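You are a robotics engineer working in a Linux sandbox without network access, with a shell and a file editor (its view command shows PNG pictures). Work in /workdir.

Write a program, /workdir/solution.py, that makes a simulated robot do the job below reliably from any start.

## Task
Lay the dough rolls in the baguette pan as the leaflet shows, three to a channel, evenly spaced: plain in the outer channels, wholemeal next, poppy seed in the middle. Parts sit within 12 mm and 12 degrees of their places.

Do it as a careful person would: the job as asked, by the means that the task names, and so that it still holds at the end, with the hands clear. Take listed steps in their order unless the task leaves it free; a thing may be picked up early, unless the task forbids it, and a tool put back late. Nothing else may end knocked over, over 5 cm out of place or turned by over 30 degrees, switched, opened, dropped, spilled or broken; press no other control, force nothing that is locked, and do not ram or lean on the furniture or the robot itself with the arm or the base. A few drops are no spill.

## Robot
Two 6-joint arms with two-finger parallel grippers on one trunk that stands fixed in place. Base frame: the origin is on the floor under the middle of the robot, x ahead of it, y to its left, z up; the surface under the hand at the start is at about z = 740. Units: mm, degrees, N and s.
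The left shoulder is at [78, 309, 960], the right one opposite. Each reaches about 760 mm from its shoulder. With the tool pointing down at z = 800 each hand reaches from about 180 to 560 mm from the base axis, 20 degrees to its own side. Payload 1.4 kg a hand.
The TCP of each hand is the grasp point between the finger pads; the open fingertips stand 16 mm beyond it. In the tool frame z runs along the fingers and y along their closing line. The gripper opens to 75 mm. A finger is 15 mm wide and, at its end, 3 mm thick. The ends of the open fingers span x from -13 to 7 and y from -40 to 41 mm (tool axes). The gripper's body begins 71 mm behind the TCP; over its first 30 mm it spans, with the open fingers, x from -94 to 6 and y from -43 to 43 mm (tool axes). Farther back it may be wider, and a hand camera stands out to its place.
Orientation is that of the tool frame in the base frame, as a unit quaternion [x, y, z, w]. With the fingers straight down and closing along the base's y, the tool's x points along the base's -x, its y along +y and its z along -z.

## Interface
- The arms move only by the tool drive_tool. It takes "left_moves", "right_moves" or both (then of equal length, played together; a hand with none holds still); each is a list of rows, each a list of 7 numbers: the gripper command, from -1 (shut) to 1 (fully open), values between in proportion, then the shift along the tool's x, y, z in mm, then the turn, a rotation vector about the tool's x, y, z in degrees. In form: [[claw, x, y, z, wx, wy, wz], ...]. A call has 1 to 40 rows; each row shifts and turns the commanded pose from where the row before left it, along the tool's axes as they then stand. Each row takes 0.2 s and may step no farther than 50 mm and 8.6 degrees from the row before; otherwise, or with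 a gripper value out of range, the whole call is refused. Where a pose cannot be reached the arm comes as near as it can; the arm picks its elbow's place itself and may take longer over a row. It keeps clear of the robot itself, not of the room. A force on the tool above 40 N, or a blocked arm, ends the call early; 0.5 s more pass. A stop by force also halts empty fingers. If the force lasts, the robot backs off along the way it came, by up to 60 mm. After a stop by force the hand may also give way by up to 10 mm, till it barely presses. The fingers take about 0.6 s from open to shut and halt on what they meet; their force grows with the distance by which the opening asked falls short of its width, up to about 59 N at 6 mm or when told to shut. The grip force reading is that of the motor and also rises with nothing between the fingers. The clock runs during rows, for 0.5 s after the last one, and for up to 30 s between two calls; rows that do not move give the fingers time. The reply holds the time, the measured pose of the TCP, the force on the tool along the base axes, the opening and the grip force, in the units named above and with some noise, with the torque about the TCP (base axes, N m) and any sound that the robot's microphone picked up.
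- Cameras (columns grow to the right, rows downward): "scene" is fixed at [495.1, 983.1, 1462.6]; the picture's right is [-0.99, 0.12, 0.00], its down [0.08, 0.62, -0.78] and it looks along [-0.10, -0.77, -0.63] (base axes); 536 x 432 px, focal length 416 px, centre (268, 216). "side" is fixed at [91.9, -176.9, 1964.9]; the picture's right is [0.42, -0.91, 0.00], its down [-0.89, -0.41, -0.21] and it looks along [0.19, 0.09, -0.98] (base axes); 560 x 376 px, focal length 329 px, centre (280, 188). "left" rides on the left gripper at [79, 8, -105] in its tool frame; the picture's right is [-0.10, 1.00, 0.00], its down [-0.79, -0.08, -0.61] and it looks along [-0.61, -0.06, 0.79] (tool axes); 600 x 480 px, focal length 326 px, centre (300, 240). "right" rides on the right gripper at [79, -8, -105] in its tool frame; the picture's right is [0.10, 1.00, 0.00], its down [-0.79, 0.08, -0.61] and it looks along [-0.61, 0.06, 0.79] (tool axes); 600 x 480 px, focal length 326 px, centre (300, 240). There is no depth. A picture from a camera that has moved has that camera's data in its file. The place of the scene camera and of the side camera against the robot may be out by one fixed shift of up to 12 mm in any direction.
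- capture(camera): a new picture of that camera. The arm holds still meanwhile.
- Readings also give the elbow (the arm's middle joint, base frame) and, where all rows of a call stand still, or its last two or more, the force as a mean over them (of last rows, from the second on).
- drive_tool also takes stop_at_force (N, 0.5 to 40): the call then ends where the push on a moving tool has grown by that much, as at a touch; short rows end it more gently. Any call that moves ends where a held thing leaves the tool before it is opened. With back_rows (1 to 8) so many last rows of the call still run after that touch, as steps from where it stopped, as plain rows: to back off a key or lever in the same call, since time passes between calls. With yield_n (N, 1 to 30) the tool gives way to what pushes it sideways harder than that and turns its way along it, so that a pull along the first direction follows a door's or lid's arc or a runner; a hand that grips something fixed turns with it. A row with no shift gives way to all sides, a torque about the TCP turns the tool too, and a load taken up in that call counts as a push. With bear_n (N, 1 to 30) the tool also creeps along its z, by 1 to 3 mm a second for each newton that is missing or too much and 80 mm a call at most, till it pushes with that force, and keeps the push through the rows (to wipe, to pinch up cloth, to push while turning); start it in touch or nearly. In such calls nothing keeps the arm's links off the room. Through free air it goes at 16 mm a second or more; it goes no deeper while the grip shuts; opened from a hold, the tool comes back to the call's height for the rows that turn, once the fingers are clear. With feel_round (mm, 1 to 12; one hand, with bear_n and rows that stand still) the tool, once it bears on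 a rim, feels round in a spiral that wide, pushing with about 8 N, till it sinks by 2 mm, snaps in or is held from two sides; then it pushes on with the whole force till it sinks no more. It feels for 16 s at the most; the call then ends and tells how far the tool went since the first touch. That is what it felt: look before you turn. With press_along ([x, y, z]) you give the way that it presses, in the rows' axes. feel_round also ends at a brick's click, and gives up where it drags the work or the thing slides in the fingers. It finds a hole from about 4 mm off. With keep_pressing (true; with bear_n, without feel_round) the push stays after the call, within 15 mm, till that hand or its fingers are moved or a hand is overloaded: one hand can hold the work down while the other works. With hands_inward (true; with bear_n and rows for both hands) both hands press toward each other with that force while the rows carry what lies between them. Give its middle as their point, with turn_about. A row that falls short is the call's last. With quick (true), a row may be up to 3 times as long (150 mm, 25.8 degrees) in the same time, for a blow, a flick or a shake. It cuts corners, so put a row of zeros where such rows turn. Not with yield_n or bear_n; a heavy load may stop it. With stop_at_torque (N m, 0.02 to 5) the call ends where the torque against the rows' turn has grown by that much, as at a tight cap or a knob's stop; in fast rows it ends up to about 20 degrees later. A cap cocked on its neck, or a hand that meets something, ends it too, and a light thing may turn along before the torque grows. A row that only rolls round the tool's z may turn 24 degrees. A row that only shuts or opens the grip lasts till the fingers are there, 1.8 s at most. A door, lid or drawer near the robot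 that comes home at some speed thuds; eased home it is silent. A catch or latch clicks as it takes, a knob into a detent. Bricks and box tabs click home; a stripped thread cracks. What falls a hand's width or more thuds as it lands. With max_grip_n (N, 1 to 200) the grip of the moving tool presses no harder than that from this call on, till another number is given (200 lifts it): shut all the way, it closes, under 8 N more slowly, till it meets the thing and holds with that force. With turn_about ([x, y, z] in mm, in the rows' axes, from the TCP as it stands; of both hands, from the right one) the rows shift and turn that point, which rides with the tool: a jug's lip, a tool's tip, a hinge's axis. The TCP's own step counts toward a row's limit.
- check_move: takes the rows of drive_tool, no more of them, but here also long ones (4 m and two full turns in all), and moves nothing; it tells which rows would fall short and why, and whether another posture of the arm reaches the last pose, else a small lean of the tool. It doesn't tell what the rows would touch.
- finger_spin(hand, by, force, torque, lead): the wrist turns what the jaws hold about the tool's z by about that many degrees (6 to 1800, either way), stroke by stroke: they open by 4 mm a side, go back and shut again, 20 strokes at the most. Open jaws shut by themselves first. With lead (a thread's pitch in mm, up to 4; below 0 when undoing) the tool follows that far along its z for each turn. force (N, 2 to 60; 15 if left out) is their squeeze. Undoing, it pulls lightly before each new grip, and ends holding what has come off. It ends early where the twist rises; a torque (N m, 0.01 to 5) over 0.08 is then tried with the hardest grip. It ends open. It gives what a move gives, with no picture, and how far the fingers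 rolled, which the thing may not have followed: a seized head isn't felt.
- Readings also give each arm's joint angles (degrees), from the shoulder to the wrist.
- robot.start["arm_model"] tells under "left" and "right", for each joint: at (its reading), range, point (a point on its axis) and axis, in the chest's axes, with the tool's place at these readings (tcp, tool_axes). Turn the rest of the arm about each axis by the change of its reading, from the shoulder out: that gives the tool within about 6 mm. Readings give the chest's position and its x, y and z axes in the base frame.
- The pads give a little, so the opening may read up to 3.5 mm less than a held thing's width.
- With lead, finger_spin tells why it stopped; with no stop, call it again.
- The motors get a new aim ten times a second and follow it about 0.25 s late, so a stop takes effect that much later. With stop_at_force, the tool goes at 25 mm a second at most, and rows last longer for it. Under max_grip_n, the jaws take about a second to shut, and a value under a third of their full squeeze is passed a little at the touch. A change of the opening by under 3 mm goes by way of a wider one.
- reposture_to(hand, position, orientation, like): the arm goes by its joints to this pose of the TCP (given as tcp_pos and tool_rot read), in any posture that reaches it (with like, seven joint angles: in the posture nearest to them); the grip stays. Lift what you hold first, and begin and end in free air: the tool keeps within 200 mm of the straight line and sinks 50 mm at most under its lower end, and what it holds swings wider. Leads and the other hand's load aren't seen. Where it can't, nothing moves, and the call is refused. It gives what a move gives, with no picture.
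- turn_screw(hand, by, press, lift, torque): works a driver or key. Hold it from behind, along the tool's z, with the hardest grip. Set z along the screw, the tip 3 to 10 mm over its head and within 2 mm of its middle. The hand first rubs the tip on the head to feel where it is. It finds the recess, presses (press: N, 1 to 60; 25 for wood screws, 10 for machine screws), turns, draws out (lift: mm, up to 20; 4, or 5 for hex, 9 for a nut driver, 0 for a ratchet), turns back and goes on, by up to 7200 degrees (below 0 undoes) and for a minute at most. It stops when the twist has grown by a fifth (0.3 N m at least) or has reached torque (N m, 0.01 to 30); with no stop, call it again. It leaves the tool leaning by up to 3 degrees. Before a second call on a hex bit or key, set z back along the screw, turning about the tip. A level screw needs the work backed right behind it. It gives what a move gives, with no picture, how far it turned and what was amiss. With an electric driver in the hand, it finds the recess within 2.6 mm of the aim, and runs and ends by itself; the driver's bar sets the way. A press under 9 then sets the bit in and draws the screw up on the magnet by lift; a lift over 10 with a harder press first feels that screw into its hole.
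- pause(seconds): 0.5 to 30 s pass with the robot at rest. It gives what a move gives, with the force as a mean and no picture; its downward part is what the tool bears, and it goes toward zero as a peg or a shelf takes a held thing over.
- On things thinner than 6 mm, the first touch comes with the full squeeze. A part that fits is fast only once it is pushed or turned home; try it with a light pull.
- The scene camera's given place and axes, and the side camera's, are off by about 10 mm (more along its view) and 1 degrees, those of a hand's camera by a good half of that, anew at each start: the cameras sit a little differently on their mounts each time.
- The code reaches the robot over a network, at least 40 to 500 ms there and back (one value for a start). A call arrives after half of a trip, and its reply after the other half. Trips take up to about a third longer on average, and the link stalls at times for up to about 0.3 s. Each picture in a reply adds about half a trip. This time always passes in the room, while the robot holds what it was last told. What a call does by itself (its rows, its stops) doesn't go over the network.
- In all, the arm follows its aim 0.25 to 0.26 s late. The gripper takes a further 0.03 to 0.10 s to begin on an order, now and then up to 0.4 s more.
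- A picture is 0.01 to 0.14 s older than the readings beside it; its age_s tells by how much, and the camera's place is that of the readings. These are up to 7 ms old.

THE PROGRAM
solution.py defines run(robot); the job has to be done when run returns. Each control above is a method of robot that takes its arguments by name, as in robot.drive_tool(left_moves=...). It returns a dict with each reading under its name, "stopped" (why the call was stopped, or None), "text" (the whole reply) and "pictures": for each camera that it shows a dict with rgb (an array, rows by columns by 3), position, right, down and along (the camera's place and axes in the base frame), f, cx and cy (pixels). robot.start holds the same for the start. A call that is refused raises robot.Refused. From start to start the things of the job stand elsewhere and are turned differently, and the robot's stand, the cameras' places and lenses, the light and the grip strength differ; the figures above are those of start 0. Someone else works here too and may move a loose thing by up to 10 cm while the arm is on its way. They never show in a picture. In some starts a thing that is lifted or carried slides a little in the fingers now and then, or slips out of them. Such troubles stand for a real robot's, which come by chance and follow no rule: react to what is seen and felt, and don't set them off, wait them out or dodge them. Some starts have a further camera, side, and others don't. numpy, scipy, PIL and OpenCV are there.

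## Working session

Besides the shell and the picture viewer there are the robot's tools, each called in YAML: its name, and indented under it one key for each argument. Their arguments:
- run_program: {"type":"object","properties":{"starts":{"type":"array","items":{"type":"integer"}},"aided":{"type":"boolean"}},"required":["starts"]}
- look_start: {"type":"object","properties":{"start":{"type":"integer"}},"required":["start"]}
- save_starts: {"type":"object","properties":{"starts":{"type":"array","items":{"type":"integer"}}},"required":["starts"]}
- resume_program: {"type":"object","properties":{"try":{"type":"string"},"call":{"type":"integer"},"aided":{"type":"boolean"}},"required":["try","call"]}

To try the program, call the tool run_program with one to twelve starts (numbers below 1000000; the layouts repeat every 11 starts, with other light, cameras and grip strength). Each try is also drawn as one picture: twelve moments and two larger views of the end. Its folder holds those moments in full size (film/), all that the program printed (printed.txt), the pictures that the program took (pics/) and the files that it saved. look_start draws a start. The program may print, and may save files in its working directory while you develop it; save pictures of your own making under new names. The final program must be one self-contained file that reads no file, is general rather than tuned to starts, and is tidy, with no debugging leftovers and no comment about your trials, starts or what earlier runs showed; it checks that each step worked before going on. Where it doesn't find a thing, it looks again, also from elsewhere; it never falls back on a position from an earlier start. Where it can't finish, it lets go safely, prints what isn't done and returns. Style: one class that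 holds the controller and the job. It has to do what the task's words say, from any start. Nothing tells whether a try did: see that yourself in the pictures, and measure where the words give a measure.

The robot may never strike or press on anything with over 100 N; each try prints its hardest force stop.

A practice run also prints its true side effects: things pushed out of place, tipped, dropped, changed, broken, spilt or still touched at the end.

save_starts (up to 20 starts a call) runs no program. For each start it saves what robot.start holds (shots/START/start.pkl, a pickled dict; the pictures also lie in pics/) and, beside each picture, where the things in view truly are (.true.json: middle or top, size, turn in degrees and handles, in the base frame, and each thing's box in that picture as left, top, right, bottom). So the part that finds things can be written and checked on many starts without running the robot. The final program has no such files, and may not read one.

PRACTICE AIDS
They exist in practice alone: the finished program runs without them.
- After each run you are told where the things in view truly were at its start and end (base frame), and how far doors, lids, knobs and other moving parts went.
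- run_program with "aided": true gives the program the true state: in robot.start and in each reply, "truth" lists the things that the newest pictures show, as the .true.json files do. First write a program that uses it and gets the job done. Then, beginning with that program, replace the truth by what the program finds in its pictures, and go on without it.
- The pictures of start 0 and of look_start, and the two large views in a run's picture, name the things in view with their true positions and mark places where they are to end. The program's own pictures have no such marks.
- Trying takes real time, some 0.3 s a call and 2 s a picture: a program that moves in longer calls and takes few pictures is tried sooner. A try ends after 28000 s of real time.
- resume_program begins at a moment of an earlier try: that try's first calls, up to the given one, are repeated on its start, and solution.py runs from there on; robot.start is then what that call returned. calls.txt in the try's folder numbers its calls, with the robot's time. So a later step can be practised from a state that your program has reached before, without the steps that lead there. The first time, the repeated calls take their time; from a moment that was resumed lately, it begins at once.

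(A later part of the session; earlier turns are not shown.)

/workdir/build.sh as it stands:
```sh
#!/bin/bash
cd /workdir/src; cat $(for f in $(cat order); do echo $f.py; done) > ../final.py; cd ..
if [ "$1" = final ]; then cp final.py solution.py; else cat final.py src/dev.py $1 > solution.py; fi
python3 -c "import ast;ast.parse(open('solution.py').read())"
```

```bash
cd /workdir && cat src/c6.py src/dev.py; cat t_p.py exp15.py te2.py te6.py
```

```text
    # ---- Handling rolls.

    def holds(self, hand):
        return 16 < self.reply[hand + "_finger_gap"] < 42

    def carry_out(self, plan):
        hand = plan.hand
        plan.roll.tries += 1
        plan.roll.restings += not plan.place and self.ready(plan.roll) and not self.in_pan(plan.roll)
        if plan.slide:
            self.loosen(self.boards[hand], spreads([3, 1.5, 0], [0.4, 0, 0]))
        if not self.grasp(plan):
            return
        if plan.tow is not None:
            self.line(hand, plan.tow @ self.tool(hand), 10)
            self.let_go(hand)
            return
        self.back_off(hand)
        if self.check_hold(hand):
            self.put(hand, plan.place)

    def grasp(self, plan):
        """Takes hold of a roll; False, with the hand open and clear, if that did not work."""
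        hand, roll, arm = plan.hand, plan.roll, self.arms[plan.hand]
        arm.gap = plan.gap

        def beside(back):
            return self.level_pose(roll) @ plan.grip @ shift(z=-back)

        if not self.travel(hand, self.joints_for(hand, beside(HOVER))):
            return self.withdraw(hand)
        self.look(hand)
        if without([roll], self.rolls):
            return False
        arrived = self.line(hand, beside(32))
        self.look(hand)
        leeway = max(plan.depth + 3.8, plan.slide / 2)
        if without([roll], self.rolls) or not arrived or not self.ease_to(hand, beside(0), plan.slide, leeway):
            return self.withdraw(hand)
        self.set_gap(hand, 0.0)
        if not self.holds(hand):
            roll.slips += 1
            self.set_gap(hand, plan.gap)
            return self.withdraw(hand, roll)
        x, _, z, yaw, pitch, tilt = values_of(np.linalg.inv(self.tool(hand)) @ self.pose_of(roll))
        self.set_block(roll.block, [x, 0, z, np.round(yaw / np.pi) * np.pi, pitch, tilt],
                       spreads([2, 0.5, 2], [2, 4, 0.01]))
        arm.held, arm.first_gap, arm.taken_at = roll, self.reply[hand + "_finger_gap"], self.tool(hand)
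        return True

    def withdraw(self, hand, touched=None):
        self.back_off(hand)
        if touched:
            self.loosen(touched, spreads([3, 3, 1], [3, 1, 0]))
        self.look(hand)
        return False

    def loosen(self, thing, spread):
        index = np.arange(6) + 6 * thing.block
        self.cov[index, index] += spread ** 2

    def check_hold(self, hand):
        """Measures how the roll lies in the fingers; False if it has slipped out."""
        arm = self.arms[hand]
        roll = arm.held
        if self.holds(hand):
            self.loosen(roll, spreads([5, 0.2, 2], [0.5, 6, 0]))
            self.look(hand)
            self.feel_tilt(hand)
            return True
        arm.held, roll.looks, roll.slips = None, 0, roll.slips + 1
        self.lose(roll, self.tool(hand)[:3, 3], False)
        self.set_gap(hand, 75.0)
        self.look(hand, search=True)
        return False

    def feel_tilt(self, hand):
        """Doubts the held roll's tilt if the fingers have closed farther than they should on it."""
        arm, gap = self.arms[hand], self.reply[hand + "_finger_gap"]
        roll, hold = arm.held, np.linalg.inv(self.pose_of(arm.held))
        square = abs(hold[X, 3]) < 16 and abs(hold[Z, Y]) < 0.13
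        if square and arm.first_gap < UPRIGHT_GAP and self.tilt_known(roll):
            roll.belief = roll.belief - 12 * (np.abs(wrapped(TILTS - TILTS[roll.belief.argmax()], np.pi)) < 9 * DEG)
            roll.belief = np.maximum(roll.belief, roll.belief.max() - 3)
        elif gap < max(arm.first_gap - 0.7, UPRIGHT_GAP * square) and self.tilt_known(roll):
            roll.belief = tilt_prior(TILTS[roll.belief.argmax()], 9 * DEG, 0.02)

    def release_plan(self, hand, place):
        """Where to let go of the held roll: in its place, else on the board, else where it was taken from."""
        arm = self.arms[hand]
        holds = np.linalg.inv(self.pose_of(arm.held))[None]
        for goal in (place, None) if place and self.tilt_known(arm.held) else (None,):
            targets, costs = self.targets_for(hand, arm.held, goal and self.places()[goal.number], holds)
            release = self.best_release(hand, holds, self.reply[hand + "_finger_gap"], targets, costs, self.obstacles(self.lying()))
            if release:
                release.place = goal
                return release
        return SimpleNamespace(pose=shift(z=4) @ arm.taken_at, place=None)

    def put(self, hand, place):
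        """Lays the held roll down, after a last look from just above at how it lies in the fingers."""
        release, seated = self.release_plan(hand, place), False
        for last_chance in (False, False, False, False, True):
            if self.holds(hand) and self.miss(hand, release.pose @ shift(z=-40)) > 45:
                self.travel(hand, self.joints_for(hand, release.pose @ shift(z=-HOVER)))
            arrived = self.holds(hand) and self.line(hand, release.pose @ shift(z=-40))
            if not self.check_hold(hand):
                return
            anew = self.release_plan(hand, release.place)
            steady = arrived and np.abs(step_between(release.pose, anew.pose)).max() < 12
            if steady or last_chance:
                gap = self.reply[hand + "_finger_gap"]
                down = self.ease_to(hand, (anew if steady else release).pose)
                seated = down and steady and anew.place and self.seat(hand, anew.pose)
                if down or last_chance or self.reply[hand + "_finger_gap"] < gap - 3:
                    break
                self.suspect(release.pose[:3, 3])
                anew = self.release_plan(hand, None)
            release = anew
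            self.back_off(hand)
        self.let_go(hand, seated)

    def seat(self, hand, pose):
        """Rocks the held roll sideways under a light push, so that it sinks to the middle of its channel.

        Let go against one flank, it would roll down that and end up tilted."""
        x, y, _ = self.pose_of(self.pan)[:3, :1] * [0, 3.5, -3.5, 2.5, -2.5, 0]
        return self.drive(hand, self.joints_for(hand, shift(x, y, -5) @ pose), 4)

    def let_go(self, hand, seated=False):
        """Opens the fingers a little, draws back and looks at how the roll has come to lie."""
        arm = self.arms[hand]
        roll = arm.held
        if not self.holds(hand):
            self.back_off(hand)
            self.check_hold(hand)
            return
        values = values_of(self.tool(hand) @ self.pose_of(roll))
        gap = self.reply[hand + "_finger_gap"]
        if seated:
            self.set_gap(hand, gap + 5)
        arm.gap = gap + OPENING
        self.line(hand, shift(z=3) @ self.tool(hand))
        arm.held, roll.looks = None, 0
        roll.belief = settled(roll.belief, values[TILT] - TILTS[roll.belief.argmax()], abs(self.tool(hand)[Z, Y]))
        self.mean[roll.block] = values
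        z, pitch, _ = self.rest_of(roll)
        self.set_block(roll.block, [*values[:2], z, values[YAW], pitch, TILTS[roll.belief.argmax()]],
                       spreads([3, 3, 1], [3, 1.5, 0.01]))
        self.back_off(hand)
        self.look(hand)

    # ---- The job.

    def make_room(self):
        """Slides the pan outward a little if its near channel lies too close under the robot for a hand."""
        farthest = self.mean[self.pan.block, X] + MOST_SLIDE
        for _ in range(3):
            way = min(NEAREST_CHANNEL - self.places()[-1].pose[X, 3], farthest - self.mean[self.pan.block, X])
            if way > 5:
                self.slide_pan(self.nearer_hand(self.pose_of(self.pan)), way)

    def slide_pan(self, hand, way):
        """Sets the shut fingers into a channel, pushes the pan along by its flank and measures where it has got to."""
        def fingers_at(across, height=20):
            return (self.pose_of(self.pan) @ shift(CHANNEL + across, 0, height + FINGERTIP)
                    @ pointing_down(-SIDES[hand] * np.pi / 2))

        self.arms[hand].gap = 0.0
        if not self.travel(hand, self.joints_for(hand, fingers_at(8) @ shift(z=-HOVER))):
            return
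        self.look(hand)
        if self.ease_to(hand, fingers_at(8)):
            moved, beyond = 0.0, 15.0
            while moved < way - 3 and beyond < 90 and abs(self.reply[hand + "_force"][X]) < 25:
                beyond += max(way - moved, 8) * 0.8
                if not self.drive(hand, [self.joints_for(hand, fingers_at(23 + beyond, 12))], 4):
                    break
                tip = (np.linalg.inv(self.pose_of(self.pan)) @ self.tool(hand) @ shift(z=FINGERTIP))[:3, 3]
                moved = tip[X] - CHANNEL - FLANK_FOOT - tip[Z]
            self.mean[self.pan.block, X] += np.clip(moved, 0, way + 10)
            self.drive(hand, [self.joints_for(hand, fingers_at(12, 26))], 8)
            self.loosen(self.pan, spreads([7, 3, 0], [1, 0, 0]))
        self.back_off(hand)
        for name, (*posture, gap) in product(SIDES, STATIONS[1:3]):
            self.arms[name].gap = gap
            self.travel(name, inverse(name, station(name, *posture)))
            self.look(name)

    def inspect(self):
        """Looks at every place in the pan once more."""
        points = np.array([place.pose[:3, 3] for place in self.places()])
        left = np.ones(len(points))
        for _ in range(7):
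            if left.max() < 0.5:
                break
            self.look_from_best(lambda view, eyes: self.sight_quality(view, eyes, points, 65) @ left)
            left *= 1 - self.sight_quality(self.last_view, self.last_view.eye, points, 55)

    def fill_pan(self):
        """Looks for missing rolls for a while, does what can be done, and ends after an inspection finds no more."""
        inspected, searches, patience = False, 0, 8
        for _ in range(MOST_STEPS):
            step = None if patience and not self.all_known() else self.next_step()
            if step and step.hand:
                unseen, inspected = self.unseen.sum(), False
                self.carry_out(step)
                patience = 4 * (self.unseen.sum() > unseen)
            elif step:
                self.study(step.roll)
            elif patience and not self.all_known():
                patience -= 1
                self.seek_rolls()
            elif searches < MOST_SEARCHES and not self.all_known():
                for roll in self.lost if searches % 8 == 0 else []:
                    self.suspect(roll.last_at)
                searches += 1
                self.seek_rolls()
            elif not inspected:
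                self.inspect()
                inspected = True
            else:
                break

    def clear_away(self, hand):
        """Lays down a roll that is still in the fingers and takes the hand clear."""
        if self.arms[hand].held:
            self.put(hand, None)
        self.park(hand)

    def run(self):
        troubles = (self.robot.Refused, ArithmeticError, ValueError)
        try:
            if self.survey():
                self.make_room()
                self.fill_pan()
        except troubles as trouble:
            print("Stopped early:", trouble)
        for hand in sorted(SIDES, key=lambda name: not self.arms[name].held):
            with suppress(*troubles):
                self.clear_away(hand)
        places = self.still_to_do(lenient=True)[1] if self.pan else None
        if places is None:
            print("Not done: the pan was not found.")
        elif places:
            print("Not done: no roll lies right in", ", ".join(
                f"channel {place.channel + 1} at {place.along:.0f} mm" for place in places))
        elif any(roll.tries >= RIGHTING_TRIES for roll in self.rolls):
            print("All rolls lie in their places, but one of them may not be upright.")
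        else:
            print("All rolls lie in their places.")


def run(robot):
    Baker(robot).run()


# ======== development harness
import pickle as _pickle, time as _time, traceback as _tb
np.set_printoptions(precision=1, suppress=True, linewidth=200)
TRACE = []; LIMIT = [260]
class Enough(BaseException): pass
class Logged:
    def __init__(self, robot):
        self._r = robot; self.Refused = robot.Refused; self.start = robot.start; self.log = [('start', {}, robot.start)]
        self.truth = robot.start.get('truth', []); self.pics = 0
    def __getattr__(self, name):
        def call(**kw):
            try: r = getattr(self._r, name)(**kw)
            except self.Refused as e:
                self.log.append((name, kw, {'refused': str(e)})); TRACE.append(f'   REFUSED {name} {e}'); raise
            self.log.append((name, kw, {**r, 'pictures': {c: {**p, 'rgb': None} for c, p in r.get('pictures', {}).items()}}))
            if self.pics > LIMIT[0]: raise Enough()
            if name == 'capture': self.truth = r.get('truth', []); self.pics += 1
            if r.get('stopped') or 'out of reach' in r['text']:
                TRACE.append(f"   STOP call {len(self.log)-1} {r['stopped']} " + ' '.join(l for l in r['text'].split('\n') if 'reach' in l)[:200])
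            elif 'sound' in r['text'] or 'heard' in r['text']:
                TRACE.append('   SOUND ' + ' '.join(l for l in r['text'].split('\n') if 'sound' in l or 'heard' in l)[:100])
            return r
        return call
def _axis(t): return np.array(t['centre'], float) - [0, 0, 1.7 * np.cos(t['tilt'] * DEG)]
def _vs(B, roll):
    arm = [h for h, a in B.arms.items() if a.held is roll]
    pose = (B.tool(arm[0]) if arm else np.eye(4)) @ B.pose_of(roll); m = values_of(pose)
    tilt = '' if roll.belief is None else f' t{m[5]/DEG:.0f}({chance_near(roll.belief, TILTS[roll.belief.argmax()], 9*DEG):.2f})'
    s = f'{roll.kind[:2]}{m[:3].round()} y{m[3]/DEG:.0f} p{m[4]/DEG:.0f}{tilt}'
    T = [t for t in B.robot.truth if 'roll' in t['name']]
    if T:
        t = min(T, key=lambda t: np.linalg.norm(_axis(t) - m[:3]))
        s += f" |err{m[:3]-_axis(t)} y{wrapped(m[3]-t['yaw']*DEG, np.pi)/DEG:.0f} T{t['tilt']}"
    return s
def _say(B, text): TRACE.append(f"{B.reply['time']:6.1f} c{len(B.robot.log)-1} p{B.robot.pics} {text}")
def _wrap(name, before=None, after=None):
    f = getattr(Baker, name, None)
    if f is None: return
    def g(self, *a, **k):
        if before: before(self, *a, **k)
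        t0 = _time.process_time(); r = f(self, *a, **k); self.took = _time.process_time() - t0
        if after: after(self, r, *a, **k)
        return r
    setattr(Baker, name, g)
def _map(B, r, *a):
    if not r: return _say(B, 'map failed')
    p = [t for t in B.robot.start.get('truth', []) if 'pan' in t['name']]
    _say(B, f'map pan {B.mean[B.pan.block,:2]} y{B.mean[B.pan.block,3]/DEG:.1f} true {p[0]["centre"] if p else ""} rolls {len(B.rolls)}')
def _tool(B, hand):
    t = B.tool(hand); return f'{t[:3,3]} lean{np.arcsin(t[Z,Y])/DEG:.0f} pitch{np.arcsin(t[Z,X])/DEG:.0f}'
def _step(B, s, *a):
    if not s: _say(B, f'no step ({B.took:.0f}s); rolls {len(B.rolls)} todo {[p.number for p in B.still_to_do()[1]]}')
    elif not s.hand: _say(B, f'STUDY {_vs(B, s.roll)} ({B.took:.0f}s)')
    else:
        g = B.level_pose(s.roll) @ s.grip
        _say(B, f"PLAN {s.hand} {_vs(B, s.roll)} -> {s.place.number if s.place else 'board' if s.tow is None else 'tow'} try{s.roll.tries} cost{s.cost:.1f} s{s.grip[X,3]:.0f} lean{np.arcsin(g[Z,Y])/DEG:.0f} pitch{np.arcsin(g[Z,X])/DEG:.0f} depth{s.depth:.1f} gap{s.gap:.0f} slide{s.slide:.0f} elbow{B.joints_for(s.hand, g)[2]/DEG:.0f} ({B.took:.0f}s)")
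def _look(B, view, hand, *a, **k):
    S = getattr(view, 'sights', []); near = min(B.rolls, key=lambda r: -1 if r is B.arms[hand].held else 1e9 if any(r is x.held for x in B.arms.values()) else np.linalg.norm(B.mean[r.block,:3] - B.tool(hand)[:3,3]), default=None)
    f = ' '.join(f'{s.thing.kind[:2]}{s.found.mean()*100:.0f}' + ('?' if getattr(s.thing, 'doubted', 0) else '') + ('*' if s.thing is near else '') for s in S)
    _say(B, f"  look {hand[0]} n{len(B.rolls)} [{f}] {_vs(B, near) if near else ''}")
def _forget(B, t):
    if any(t is r for r in B.rolls) and B.pan: _say(B, f'  forget {_vs(B, t)}')
_wrap('map_table', after=_map); _wrap('next_step', after=_step); _wrap('look', after=_look); _wrap('forget', before=_forget)
_wrap('ease_to', after=lambda B, r, hand, pose, *a, **k: _say(B, f"  ease {r} miss{B.tool(hand)[:3,3]-pose[:3,3]} {_tool(B, hand)} F{np.array(B.reply[hand+'_force'])}"))
_wrap('set_gap', after=lambda B, r, hand, gap: _say(B, f"  gap {gap:.0f} -> {r}"))
_wrap('grasp', after=lambda B, r, plan: _say(B, f"  pick {r} gap {B.reply[plan.hand+'_finger_gap']}"))
_wrap('seek_rolls', before=lambda B: _say(B, 'seek'))
_wrap('slide_pan', after=lambda B, r, *a: _say(B, f'slid {a} pan {B.mean[B.pan.block,:2]} y{B.mean[B.pan.block,3]/DEG:.1f} true {[(t["name"], t["centre"], t["yaw"]) for t in B.robot.truth if "roll" not in t["name"]]}'))
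def _modes(b):
    c = chances(b); out = []
    for _ in range(3):
        i = np.argmax([c[np.abs(wrapped(TILTS - t)) < 13 * DEG].sum() + c[j] for j, t in enumerate(TILTS)]); m = np.abs(wrapped(TILTS - TILTS[i])) < 13 * DEG
        if c[m].sum() > 0.02: out.append(f'{TILTS[i]/DEG:.0f}:{c[m].sum():.2f}')
        c = c * ~m
    return ' '.join(out)
def _studied(B, r, roll):
    if without([roll], B.rolls): return
    e = (np.linalg.inv(B.level_pose(roll)) @ B.last_view.eye)[:3, 3]; s = [s for s in B.last_view.sights if s.thing is roll]
    _say(B, f"  studied from {np.arctan2(-e[1], e[2])/DEG:.0f} r{np.linalg.norm(e):.0f} found {s[0].found.mean() if s else 0:.2f} share {s[0].share if s else 0:.2f} -> {_modes(roll.belief)} | {_vs(B, roll).split('|')[-1]}")
_wrap('study', after=_studied)
def _guard(name):
    f = getattr(Baker, name)
    def g(self, *a):
        try: return f(self, *a)
        except Exception: TRACE.append(_tb.format_exc()); raise
    setattr(Baker, name, g)
for _n in ('survey', 'make_room', 'fill_pan', 'clear_away'): _guard(_n)
def _true_roll(B, p): return min((t for t in B.reply.get('truth', []) if 'roll' in t['name']), key=lambda t: np.linalg.norm(np.array(t['centre']) - p), default=None)
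def _state(B, hand, tag):
    t = _true_roll(B, B.tool(hand)[:3, 3])
    if t: _say(B, f"  {tag} T{t['tilt']} at {t['centre']} tool {B.tool(hand)[:3,3]} F{np.array(B.reply[hand+'_force'])}")
_wrap('seat', before=lambda B, hand, pose: _state(B, hand, 'seat0'), after=lambda B, r, hand, pose: _state(B, hand, 'seat1'))
_wrap('drive', after=lambda B, r, hand, goals, *a, **k: _state(B, hand, 'pressed') if a == (4,) else None)
_wrap('back_off', before=lambda B, hand: _state(B, hand, 'back') if not B.arms[hand].held else None)
_wrap('inspect', before=lambda B: _say(B, 'inspect'))
def _table(B):
    out = []; pan = getattr(B.robot, 'true_pan', None)
    for place in B.places():
        R = [r for r in B.rolls if np.linalg.norm((B.pose_of(r) - place.pose)[:2, 3]) < 40]
        if R: out.append(f"{place.number}:{(B.pose_of(R[0]) - place.pose)[:2, 3]}")
    _say(B, 'estimated offsets ' + ' '.join(out))
def run(robot):
    L = Logged(robot); B = Baker(L); run.B = B
    try: B.run()
    except Enough: print('picture limit')
    except Exception: TRACE.append(_tb.format_exc()); print(_tb.format_exc()[-900:])
    if B.pan: _table(B)
    if type(robot).__name__ != 'Replay':
        _pickle.dump(L.log, open('log.pkl', 'wb')); open('trace.txt', 'w').write('\n'.join(TRACE) + '\n')
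exec(open('off.py').read())
BO={4:((55,440,0),(55,-440,0)),7:((55,440,0),(55,-440,0)),0:((61,429.5,2.8),(48.6,-431,-3.9)),1:((52,457.5,-5),(48,-435,1.7)),10:((37,419,-.9),(51.5,-440.5,.8)),2:((73.6,461.5,-3.5),(33.4,-467,-2)),3:((34.5,465,.5),(67,-443,-4.9)),5:((45,443,3.4),(40,-429,-1.8)),6:((72,464,2),(53,-416,.7)),8:((54,436,-2.2),(48,-466,-3.5)),9:((39.5,442.6,.1),(49.6,-427.7,-1.7))}
def world(n):
    st=pickle.load(open(f'shots/{n}/start.pkl','rb')); B=Baker(SimpleNamespace(start=st))
    T=pickle.load(open(f'runs/014_start{n}/log.pkl','rb'))[0][2]['truth']; px,py=[t for t in T if 'pan' in t['name']][0]['centre'][:2]
    B.pan=B.new_thing("pan",[px+30*(px<350),py,740,0,0,0],np.ones(6)); B.leaflet=shift(px+220,py,740); B.boards=[B.new_thing('board',[px+b[0],py+b[1],740,b[2]*DEG,0,0],np.ones(6)) for b in BO[n]]
    for t in T:
        if 'roll' in t['name']:
            x,y,z=axis_of(t); z2,p,e=resting(B.heights(),x,y,t['yaw']*DEG); tilt=t['tilt']*DEG*(t['tilt']>20)
            B.rolls.append(B.new_thing(kind_of(t),[x,y,z if tilt else z2,t['yaw']*DEG,p,tilt],np.ones(6),tries=0,slips=0,restings=0,strikes=0,looks=0,was_upright=False,doubted=False,belief=tilt_prior(tilt,2*DEG,.01)))
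    return B
def told(B,p):
    T=B.level_pose(p.roll)@p.grip
    return f"{p.roll.kind[:2]}{B.mean[p.roll.block,:2].round()}>{p.place.number if p.place else 'B'} c{p.cost:.0f} s{p.grip[0,3]:.0f} l{np.arcsin(T[2,1])/DEG:.0f} p{np.arcsin(T[2,0])/DEG:.0f} d{p.depth:.0f} g{p.gap:.0f} sl{p.slide:.0f} e{B.joints_for(p.hand,T)[2]/DEG:.0f}"
if __name__=='__main__':
  for n in map(int,sys.argv[1:]):
    B=world(n); out=[]; t0=time.time(); order=[]
    for i in range(24):
        p=B.next_step()
        if not p: break
        p.roll.tries+=1
        if p.cost>9 or not p.place: out.append(told(B,p))
        if p.place: B.mean[p.roll.block]=values_of(p.place.pose); order.append(p.place.channel)
        elif p.tow is not None: m=B.mean[p.roll.block]; m[:2]+=p.tow[:2,3]; m[2],m[4],_=B.rest_of(p.roll); out[-1]+='TOW'
        else:
            T,C=B.targets_for(p.hand,p.roll,None,p.grip[None]); B.mean[p.roll.block]=values_of(T[C[0].argmin()])*[1,1,0,1,0,0]+[0,0,765.3,0,0,0]
        p.roll.belief=tilt_prior(0,2*DEG,.01)
    r,pl=B.still_to_do(); print(n,round(time.time()-t0),''.join(map(str,order)),'; '.join(out),'LEFT',[B.mean[x.block,:2].round() for x in r],[x.number for x in pl])

_next = Baker.next_step
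def _only_far(B):
    for r in B.rolls:
        if not r.tries and B.mean[r.block, X] < 575: r.tries = 99; r.looks = 99
    return _next(B)
Baker.next_step = _only_far
Baker.inspect = lambda B: None
exec(open('off.py').read())
O=[o for f in sorted(glob.glob('te_*.pkl')) for o in pickle.load(open(f,'rb'))]
for o in O:
    o['view'].rgb=o['view'].rgb.astype(np.float32); o['side']=np.arctan2(-o['eye'][1],o['eye'][2])/DEG
    o['ev']=tilt_evidence(o['view'],o['sight'],o['mean'][YAW:])
at=lambda e,t:e[np.abs(wrapped(TILTS-t*DEG)).argmin()]
if __name__=='__main__':
    print(sorted(set(round(o['T']) for o in O)))
    for o in O:
        if o['T']>120:
            e=o['ev']; print(o['run'],o['c'],o['sight'].thing.kind[:2],o['at'],o['T'],f"side {o['side']:.0f} x{o['eye'][0]:.0f} r{o['sight'].range:.0f} est{o['mean'][5]/DEG:.0f} best {TILTS[e.argmax()]/DEG:.0f} e0 {at(e,0):.1f} e143 {at(e,143):.1f} e-143 {at(e,-143):.1f}")
    for kind in KINDS:
        print(kind)
        for a in range(0,80,10):
            U=[o for o in O if o['T']<4 and o['sight'].thing.kind==kind and a<=abs(o['side'])<a+10]
            if U:
                s=[np.sign(o['side']) for o in U]
                print(' ',a,len(U),'same',np.percentile([at(o['ev'],0)-at(o['ev'],143*k) for o,k in zip(U,s)],[5,25,50,75,95]),'opp',np.percentile([at(o['ev'],0)-at(o['ev'],-143*k) for o,k in zip(U,s)],[5,25,50,75,95]))
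exec(open('te2.py').read().split("if __name__")[0])
for WIDTH_NOISE in (0.0,0.25,0.4,0.6):
    print('=====',WIDTH_NOISE)
    for o in O: o['ev']=tilt_evidence(o['view'],o['sight'],o['mean'][YAW:])
    print('143: e143-e0',np.array([at(o['ev'],143)-at(o['ev'],0) for o in O if o['T']>120]))
    for kind in KINDS:
        s=kind[:2]
        for a,b in ((0,10),(10,25),(25,35),(35,45),(45,62)):
            U=[o for o in O if o['T']<4 and o['sight'].thing.kind==kind and a<=abs(o['side'])<b and o['sight'].range<280]
            if U: s+=f" | {a}({len(U)}) "+' '.join(f"{np.median([at(o['ev'],0)-at(o['ev'],t*np.sign(o['side'])) for o in U]):.1f}" for t in (143,-143,-31,-70))
        print(s)
    for o in O:
        if 20<o['T']<70 and o['sight'].range<250 and WIDTH_NOISE in (0,.4): e=o['ev']; print('  ',o['run'][-2:],o['c'],o['sight'].thing.kind[:2],o['T'],f"side {o['side']:.0f} best {TILTS[e.argmax()]/DEG:.0f} e0 {at(e,0):.1f} e+ {at(e,o['T']):.1f} e- {at(e,-o['T']):.1f}")
```

```bash
cd /workdir && cat off.py te.py; ./build.sh; time python3 te2.py 2>&1 | cut -c1-200
```

```text
import pickle,sys,time,glob,os
os.environ['OMP_NUM_THREADS']=os.environ['OPENBLAS_NUM_THREADS']='1'
exec(''.join(open(f'src/{f}.py').read() for f in open('src/order').read().split()))
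from mos import mosaic
np.set_printoptions(precision=1,suppress=True,linewidth=190)
def shots(run):
    L=pickle.load(open(run+'/log.pkl','rb')); B=Baker(SimpleNamespace(start=L[0][2])); out=[]; note=None
    for n,k,r in L:
        if 'left_tcp_pos' in r: B.reply=r
        if n=='note': note=k
        if n=='capture' and k['camera'] in SIDES:
            v=B.view_from(k['camera'],r['pictures'][k['camera']]); v.note=note; v.reply=B.reply; out.append(v)
    return B,out
def draw(v,sights,K=1):
    im=np.clip((v.rgb[...,::-1]/255)**.75*270,0,255).astype(np.uint8); im=cv2.resize(im,None,fx=K,fy=K).copy()
    for s in sights:
        for p,ok in zip(s.pixels[:,2],s.found): cv2.circle(im,tuple(np.round((p+.5)*K-.5).astype(int).tolist()),1,(0,255,0) if ok else (0,0,255),-1)
    return im
def kind_of(t): return [k for k in KINDS if k in t['name']][0]
def axis_of(t):
    return np.array(t['centre'],float)-[0,0,1.7*np.cos(t['tilt']*DEG)]
def show(B,v,K=1):
    S=B.sight(v,[v.fingers,*B.things()])
    for s in S:
        m,st=nearest_edges(edge_scores(v,s.thing.kind,s.pixels,s.normals,7),1.5); s.found=(np.abs(m)<1.5)&(st>.45)
    return draw(v,S,K)
"""te.py RUN : collects tilt evidence inputs for all rolls outside the pan"""
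exec(open('lk.py').read())
from multiprocessing import Pool
def one(run):
    R=Looks(run); out=[]
    def judge(B,view,undisturbed=False):
        on=[r for r in B.lying() if not B.in_pan(r)]
        for s in B.sight(view,on) if on else []:
            if s.share>0.5 and s.range<400 and not s.thing.doubted:
                t,e=R.truth(c,B,s.thing)
                if np.linalg.norm(e)>12: continue
                eye=(np.linalg.inv(B.level_pose(s.thing))@view.eye)[:3,3]
                lo=np.maximum(s.pixels.reshape(-1,2).min(0).astype(int)-30,0); hi=s.pixels.reshape(-1,2).max(0).astype(int)+30
                v=SimpleNamespace(rgb=view.rgb[lo[1]:hi[1],lo[0]:hi[0]].astype(np.float16),grey=view.grey)
                s2=SimpleNamespace(thing=SimpleNamespace(kind=s.thing.kind,block=0),effects=s.effects[:,6*s.thing.block:][:,:6],points=s.points,pixels=s.pixels-lo,normals=s.normals,range=s.range,share=s.share)
                out.append(dict(run=run,c=c,view=v,sight=s2,mean=B.mean[s.thing.block].copy(),eye=eye,T=t['tilt'],at=np.round(t['centre']).astype(int).tolist(),err=e))
    Baker.judge_tilts=judge
    for c in R.S:
        B,h,search=R.restore(c); B.look(h,search)
    pickle.dump(out,open(f'te_{run}.pkl','wb')); return run,len(out)
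if __name__=='__main__':
    with Pool(2) as p: print(p.map(one,sys.argv[1:],1))
[1, 2, 3, 10, 11, 12, 13, 20, 21, 25, 26, 31, 41, 43, 45, 50, 62, 63, 66, 75, 143]
025_start17 30 wh [709, -418, 752] 143 side -30 x73 r369 est0 best -24 e0 -0.1 e143 -0.0 e-143 -4.0
025_start17 263 wh [709, -418, 752] 143 side -69 x4 r262 est-0 best -28 e0 -0.1 e143 -0.0 e-143 -3.7
025_start17 265 wh [709, -418, 752] 143 side -33 x178 r233 est-0 best 172 e0 -0.0 e143 -0.1 e-143 -5.5
025_start17 267 wh [709, -418, 752] 143 side -32 x167 r199 est-0 best 172 e0 -0.0 e143 -0.1 e-143 -5.5
025_start17 282 wh [688, -407, 752] 143 side -34 x-72 r395 est0 best -164 e0 -0.1 e143 -0.6 e-143 -4.1
025_start17 284 wh [688, -407, 752] 143 side -21 x21 r330 est-0 best 12 e0 -0.0 e143 -0.0 e-143 -0.3
025_start17 286 wh [688, -407, 752] 143 side -27 x95 r354 est-0 best 128 e0 -0.0 e143 -0.0 e-143 -2.7
025_start17 290 wh [688, -407, 752] 143 side -29 x159 r202 est-0 best -172 e0 -0.0 e143 -0.2 e-143 -3.5
025_start17 292 wh [688, -407, 752] 143 side -32 x137 r160 est-0 best 116 e0 -0.1 e143 -0.1 e-143 -5.5
025_start17 296 wh [692, -407, 752] 143 side -25 x161 r201 est0 best 4 e0 -0.0 e143 -0.1 e-143 -2.5
025_start17 298 wh [692, -407, 752] 143 side -29 x167 r206 est-0 best 172 e0 -0.0 e143 -0.0 e-143 -5.1
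025_start17 300 wh [692, -407, 752] 143 side -29 x149 r171 est0 best 8 e0 -0.0 e143 -0.1 e-143 -4.6
025_start21 36 po [774, -457, 752] 143 side -35 x51 r379 est-0 best -32 e0 -0.1 e143 -0.0 e-143 -3.1
025_start21 123 po [774, -457, 752] 143 side -44 x0 r280 est-0 best 144 e0 -0.1 e143 0.0 e-143 -5.7
025_start21 125 po [774, -457, 752] 143 side -50 x-5 r247 est-0 best 164 e0 -0.0 e143 -0.0 e-143 -5.7
025_start21 132 po [774, -457, 752] 143 side -45 x2 r280 est-0 best 156 e0 -0.1 e143 -0.0 e-143 -5.7
025_start21 186 po [774, -457, 752] 143 side -69 x21 r248 est0 best 4 e0 -0.0 e143 -0.6 e-143 -0.5
025_start21 188 po [774, -457, 752] 143 side -42 x199 r221 est-0 best -176 e0 -0.0 e143 -0.4 e-143 -3.8
025_start21 190 po [774, -457, 752] 143 side -37 x176 r187 est0 best -180 e0 -0.0 e143 -0.4 e-143 -3.5
025_start21 208 po [446, -503, 764] 143 side -37 x203 r223 est0 best 176 e0 -0.0 e143 -0.1 e-143 -3.7
025_start21 210 po [446, -503, 764] 143 side -7 x74 r199 est-0 best 24 e0 -0.0 e143 -0.0 e-143 -0.0
025_start21 212 po [446, -503, 764] 143 side -8 x78 r164 est-0 best 140 e0 -0.0 e143 -0.0 e-143 -0.1
029_start29 440 pl [747, -332, 752] 143 side -52 x-38 r229 est0 best -168 e0 -0.8 e143 -5.0 e-143 -5.5
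029_start29 442 pl [747, -332, 752] 143 side -44 x79 r206 est0 best -132 e0 -5.7 e143 -5.7 e-143 -0.0
029_start32 34 po [774, -457, 752] 143 side -20 x206 r387 est0 best -176 e0 -0.0 e143 -0.0 e-143 -0.1
029_start32 134 po [774, -457, 752] 143 side -38 x166 r269 est-0 best 172 e0 -0.0 e143 -0.0 e-143 -5.5
029_start32 143 po [774, -457, 752] 143 side -41 x169 r272 est-0 best -8 e0 -0.0 e143 -0.1 e-143 -5.6
029_start32 204 po [774, -457, 752] 143 side -69 x71 r274 est-0 best -128 e0 -0.0 e143 -0.1 e-143 -0.3
031_start10 98 po [774, -457, 752] 143 side -38 x167 r272 est-0 best 0 e0 0.0 e143 -0.1 e-143 -5.2
031_start10 107 po [774, -457, 752] 143 side -40 x172 r270 est-0 best -4 e0 -0.0 e143 -0.1 e-143 -5.0
031_start10 399 po [774, -457, 752] 143 side -65 x-23 r222 est-0 best 160 e0 -0.1 e143 -0.0 e-143 -4.2
031_start10 401 po [774, -457, 752] 143 side -52 x191 r203 est-0 best 8 e0 -0.0 e143 -1.3 e-143 -2.0
031_start10 403 po [774, -457, 752] 143 side -53 x166 r170 est-0 best 12 e0 -0.0 e143 -2.0 e-143 -1.4
031_start10 432 po [560, -499, 764] 143 side -40 x185 r201 est-0 best -180 e0 -0.0 e143 -0.1 e-143 -4.9
031_start10 434 po [560, -499, 764] 143 side -8 x116 r209 est-0 best -164 e0 -0.0 e143 -0.0 e-143 -0.0
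031_start10 436 po [560, -499, 764] 143 side -8 x111 r179 est0 best -36 e0 -0.0 e143 0.0 e-143 -0.1
031_start10 442 po [560, -499, 764] 143 side -7 x112 r211 est-0 best -32 e0 -0.0 e143 -0.0 e-143 -0.1
031_start10 444 po [560, -499, 764] 143 side -8 x105 r208 est-0 best -4 e0 -0.0 e143 -0.0 e-143 -0.3
031_start10 446 po [560, -499, 764] 143 side -8 x101 r169 est0 best 160 e0 -0.0 e143 -0.0 e-143 -0.3
031_start5 189 wh [704, 420, 752] 143 side -43 x-141 r251 est-0 best -88 e0 -0.0 e143 -0.3 e-143 -5.7
031_start5 191 wh [704, 420, 752] 143 side -21 x-59 r360 est0 best -160 e0 -0.0 e143 -0.1 e-143 -0.1
031_start5 193 wh [704, 420, 752] 143 side -28 x-158 r209 est0 best -180 e0 0.0 e143 -0.1 e-143 -5.5
031_start5 195 wh [704, 420, 752] 143 side -28 x-144 r174 est0 best -8 e0 -0.0 e143 -0.0 e-143 -5.7
031_start5 204 wh [631, 411, 764] 143 side -26 x-162 r219 est-0 best 176 e0 -0.0 e143 -0.0 e-143 -4.4
031_start5 206 wh [631, 411, 764] 143 side -61 x65 r213 est-0 best -180 e0 -0.0 e143 -1.6 e-143 -5.5
031_start5 208 wh [631, 411, 764] 143 side -54 x35 r227 est-0 best -176 e0 -0.0 e143 -1.8 e-143 -5.7
031_start5 210 wh [631, 411, 764] 143 side -12 x50 r209 est-0 best 24 e0 -0.2 e143 -0.1 e-143 -0.1
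031_start5 212 wh [631, 411, 764] 143 side -13 x53 r164 est-0 best 140 e0 -0.1 e143 -0.0 e-143 -0.5
031_start7 180 pl [747, -332, 752] 143 side -38 x-98 r398 est0 best -144 e0 -2.7 e143 -4.1 e-143 0.0
031_start7 182 pl [747, -332, 752] 143 side -43 x89 r202 est-144 best -144 e0 -5.7 e143 -5.7 e-143 0.0
031_start7 184 pl [747, -332, 752] 143 side -46 x89 r168 est-144 best -136 e0 -5.7 e143 -5.7 e-143 -0.9
plain
  0 159 same [0.1 0.2 0.4 0.7 1.4] opp [0.  0.  0.1 0.2 0.3]
  10 161 same [0.3 0.6 0.9 1.4 2.2] opp [-0.  -0.   0.   0.   0.1]
  20 116 same [0.7 1.5 3.  5.1 5.7] opp [-0.   0.   0.   0.1  0.2]
  30 120 same [2.6 5.6 5.7 5.7 5.7] opp [0.  0.2 0.4 0.6 1.8]
  40 34 same [4.9 5.6 5.7 5.7 5.7] opp [0.2 0.5 0.8 1.1 3.6]
  50 16 same [4.5 5.1 5.6 5.7 5.7] opp [0.2 1.5 1.8 2.9 4.3]
  60 13 same [1.3 2.9 4.7 5.6 5.7] opp [-0.3  0.1  0.6  1.2  3.1]
wholemeal
  0 185 same [0.1 0.3 0.5 0.9 2. ] opp [0.  0.1 0.1 0.3 0.7]
  10 142 same [0.2 0.7 1.3 1.8 3.3] opp [-0.  -0.   0.   0.   0.1]
  20 163 same [0.5 2.  3.7 5.5 5.7] opp [-0.   0.   0.   0.1  0.4]
  30 100 same [1.8 5.5 5.7 5.7 5.7] opp [-0.1  0.1  0.3  0.7  1.4]
  40 37 same [5.3 5.6 5.7 5.7 5.7] opp [0.  0.5 0.9 1.7 2.6]
  50 23 same [4.7 5.2 5.6 5.7 5.7] opp [-0.2  1.2  1.7  3.3  4.8]
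  60 21 same [-3.2  1.6  4.5  5.5  5.6] opp [0.1 0.5 1.1 2.5 4.1]
  70 4 same [0.1 0.1 0.3 0.7 1.4] opp [0.2 0.5 1.7 2.9 3. ]
poppy
  0 69 same [0.  0.1 0.2 0.4 0.8] opp [-0.   0.   0.1  0.2  0.4]
  10 62 same [0.1 0.2 0.3 0.4 1.1] opp [-0. -0.  0.  0.  0.]
  20 45 same [0.3 0.6 1.2 2.  3.9] opp [-0. -0.  0.  0.  0.]
  30 50 same [0.7 3.2 4.6 5.3 5.7] opp [-0.   0.   0.   0.1  0.3]
  40 34 same [2.5 4.2 5.5 5.7 5.7] opp [0.  0.1 0.2 0.3 0.8]
  50 12 same [4.3 5.4 5.7 5.7 5.7] opp [0.1 0.3 0.9 1.3 3. ]
  60 5 same [0.1 0.5 1.1 1.2 3.2] opp [0.2 0.3 0.9 2.4 2.7]
  70 2 same [-0. -0. -0. -0. -0.] opp [0.1 0.3 0.5 0.7 0.9]
real	0m13.407s
user	0m11.593s
sys	0m1.753s
```

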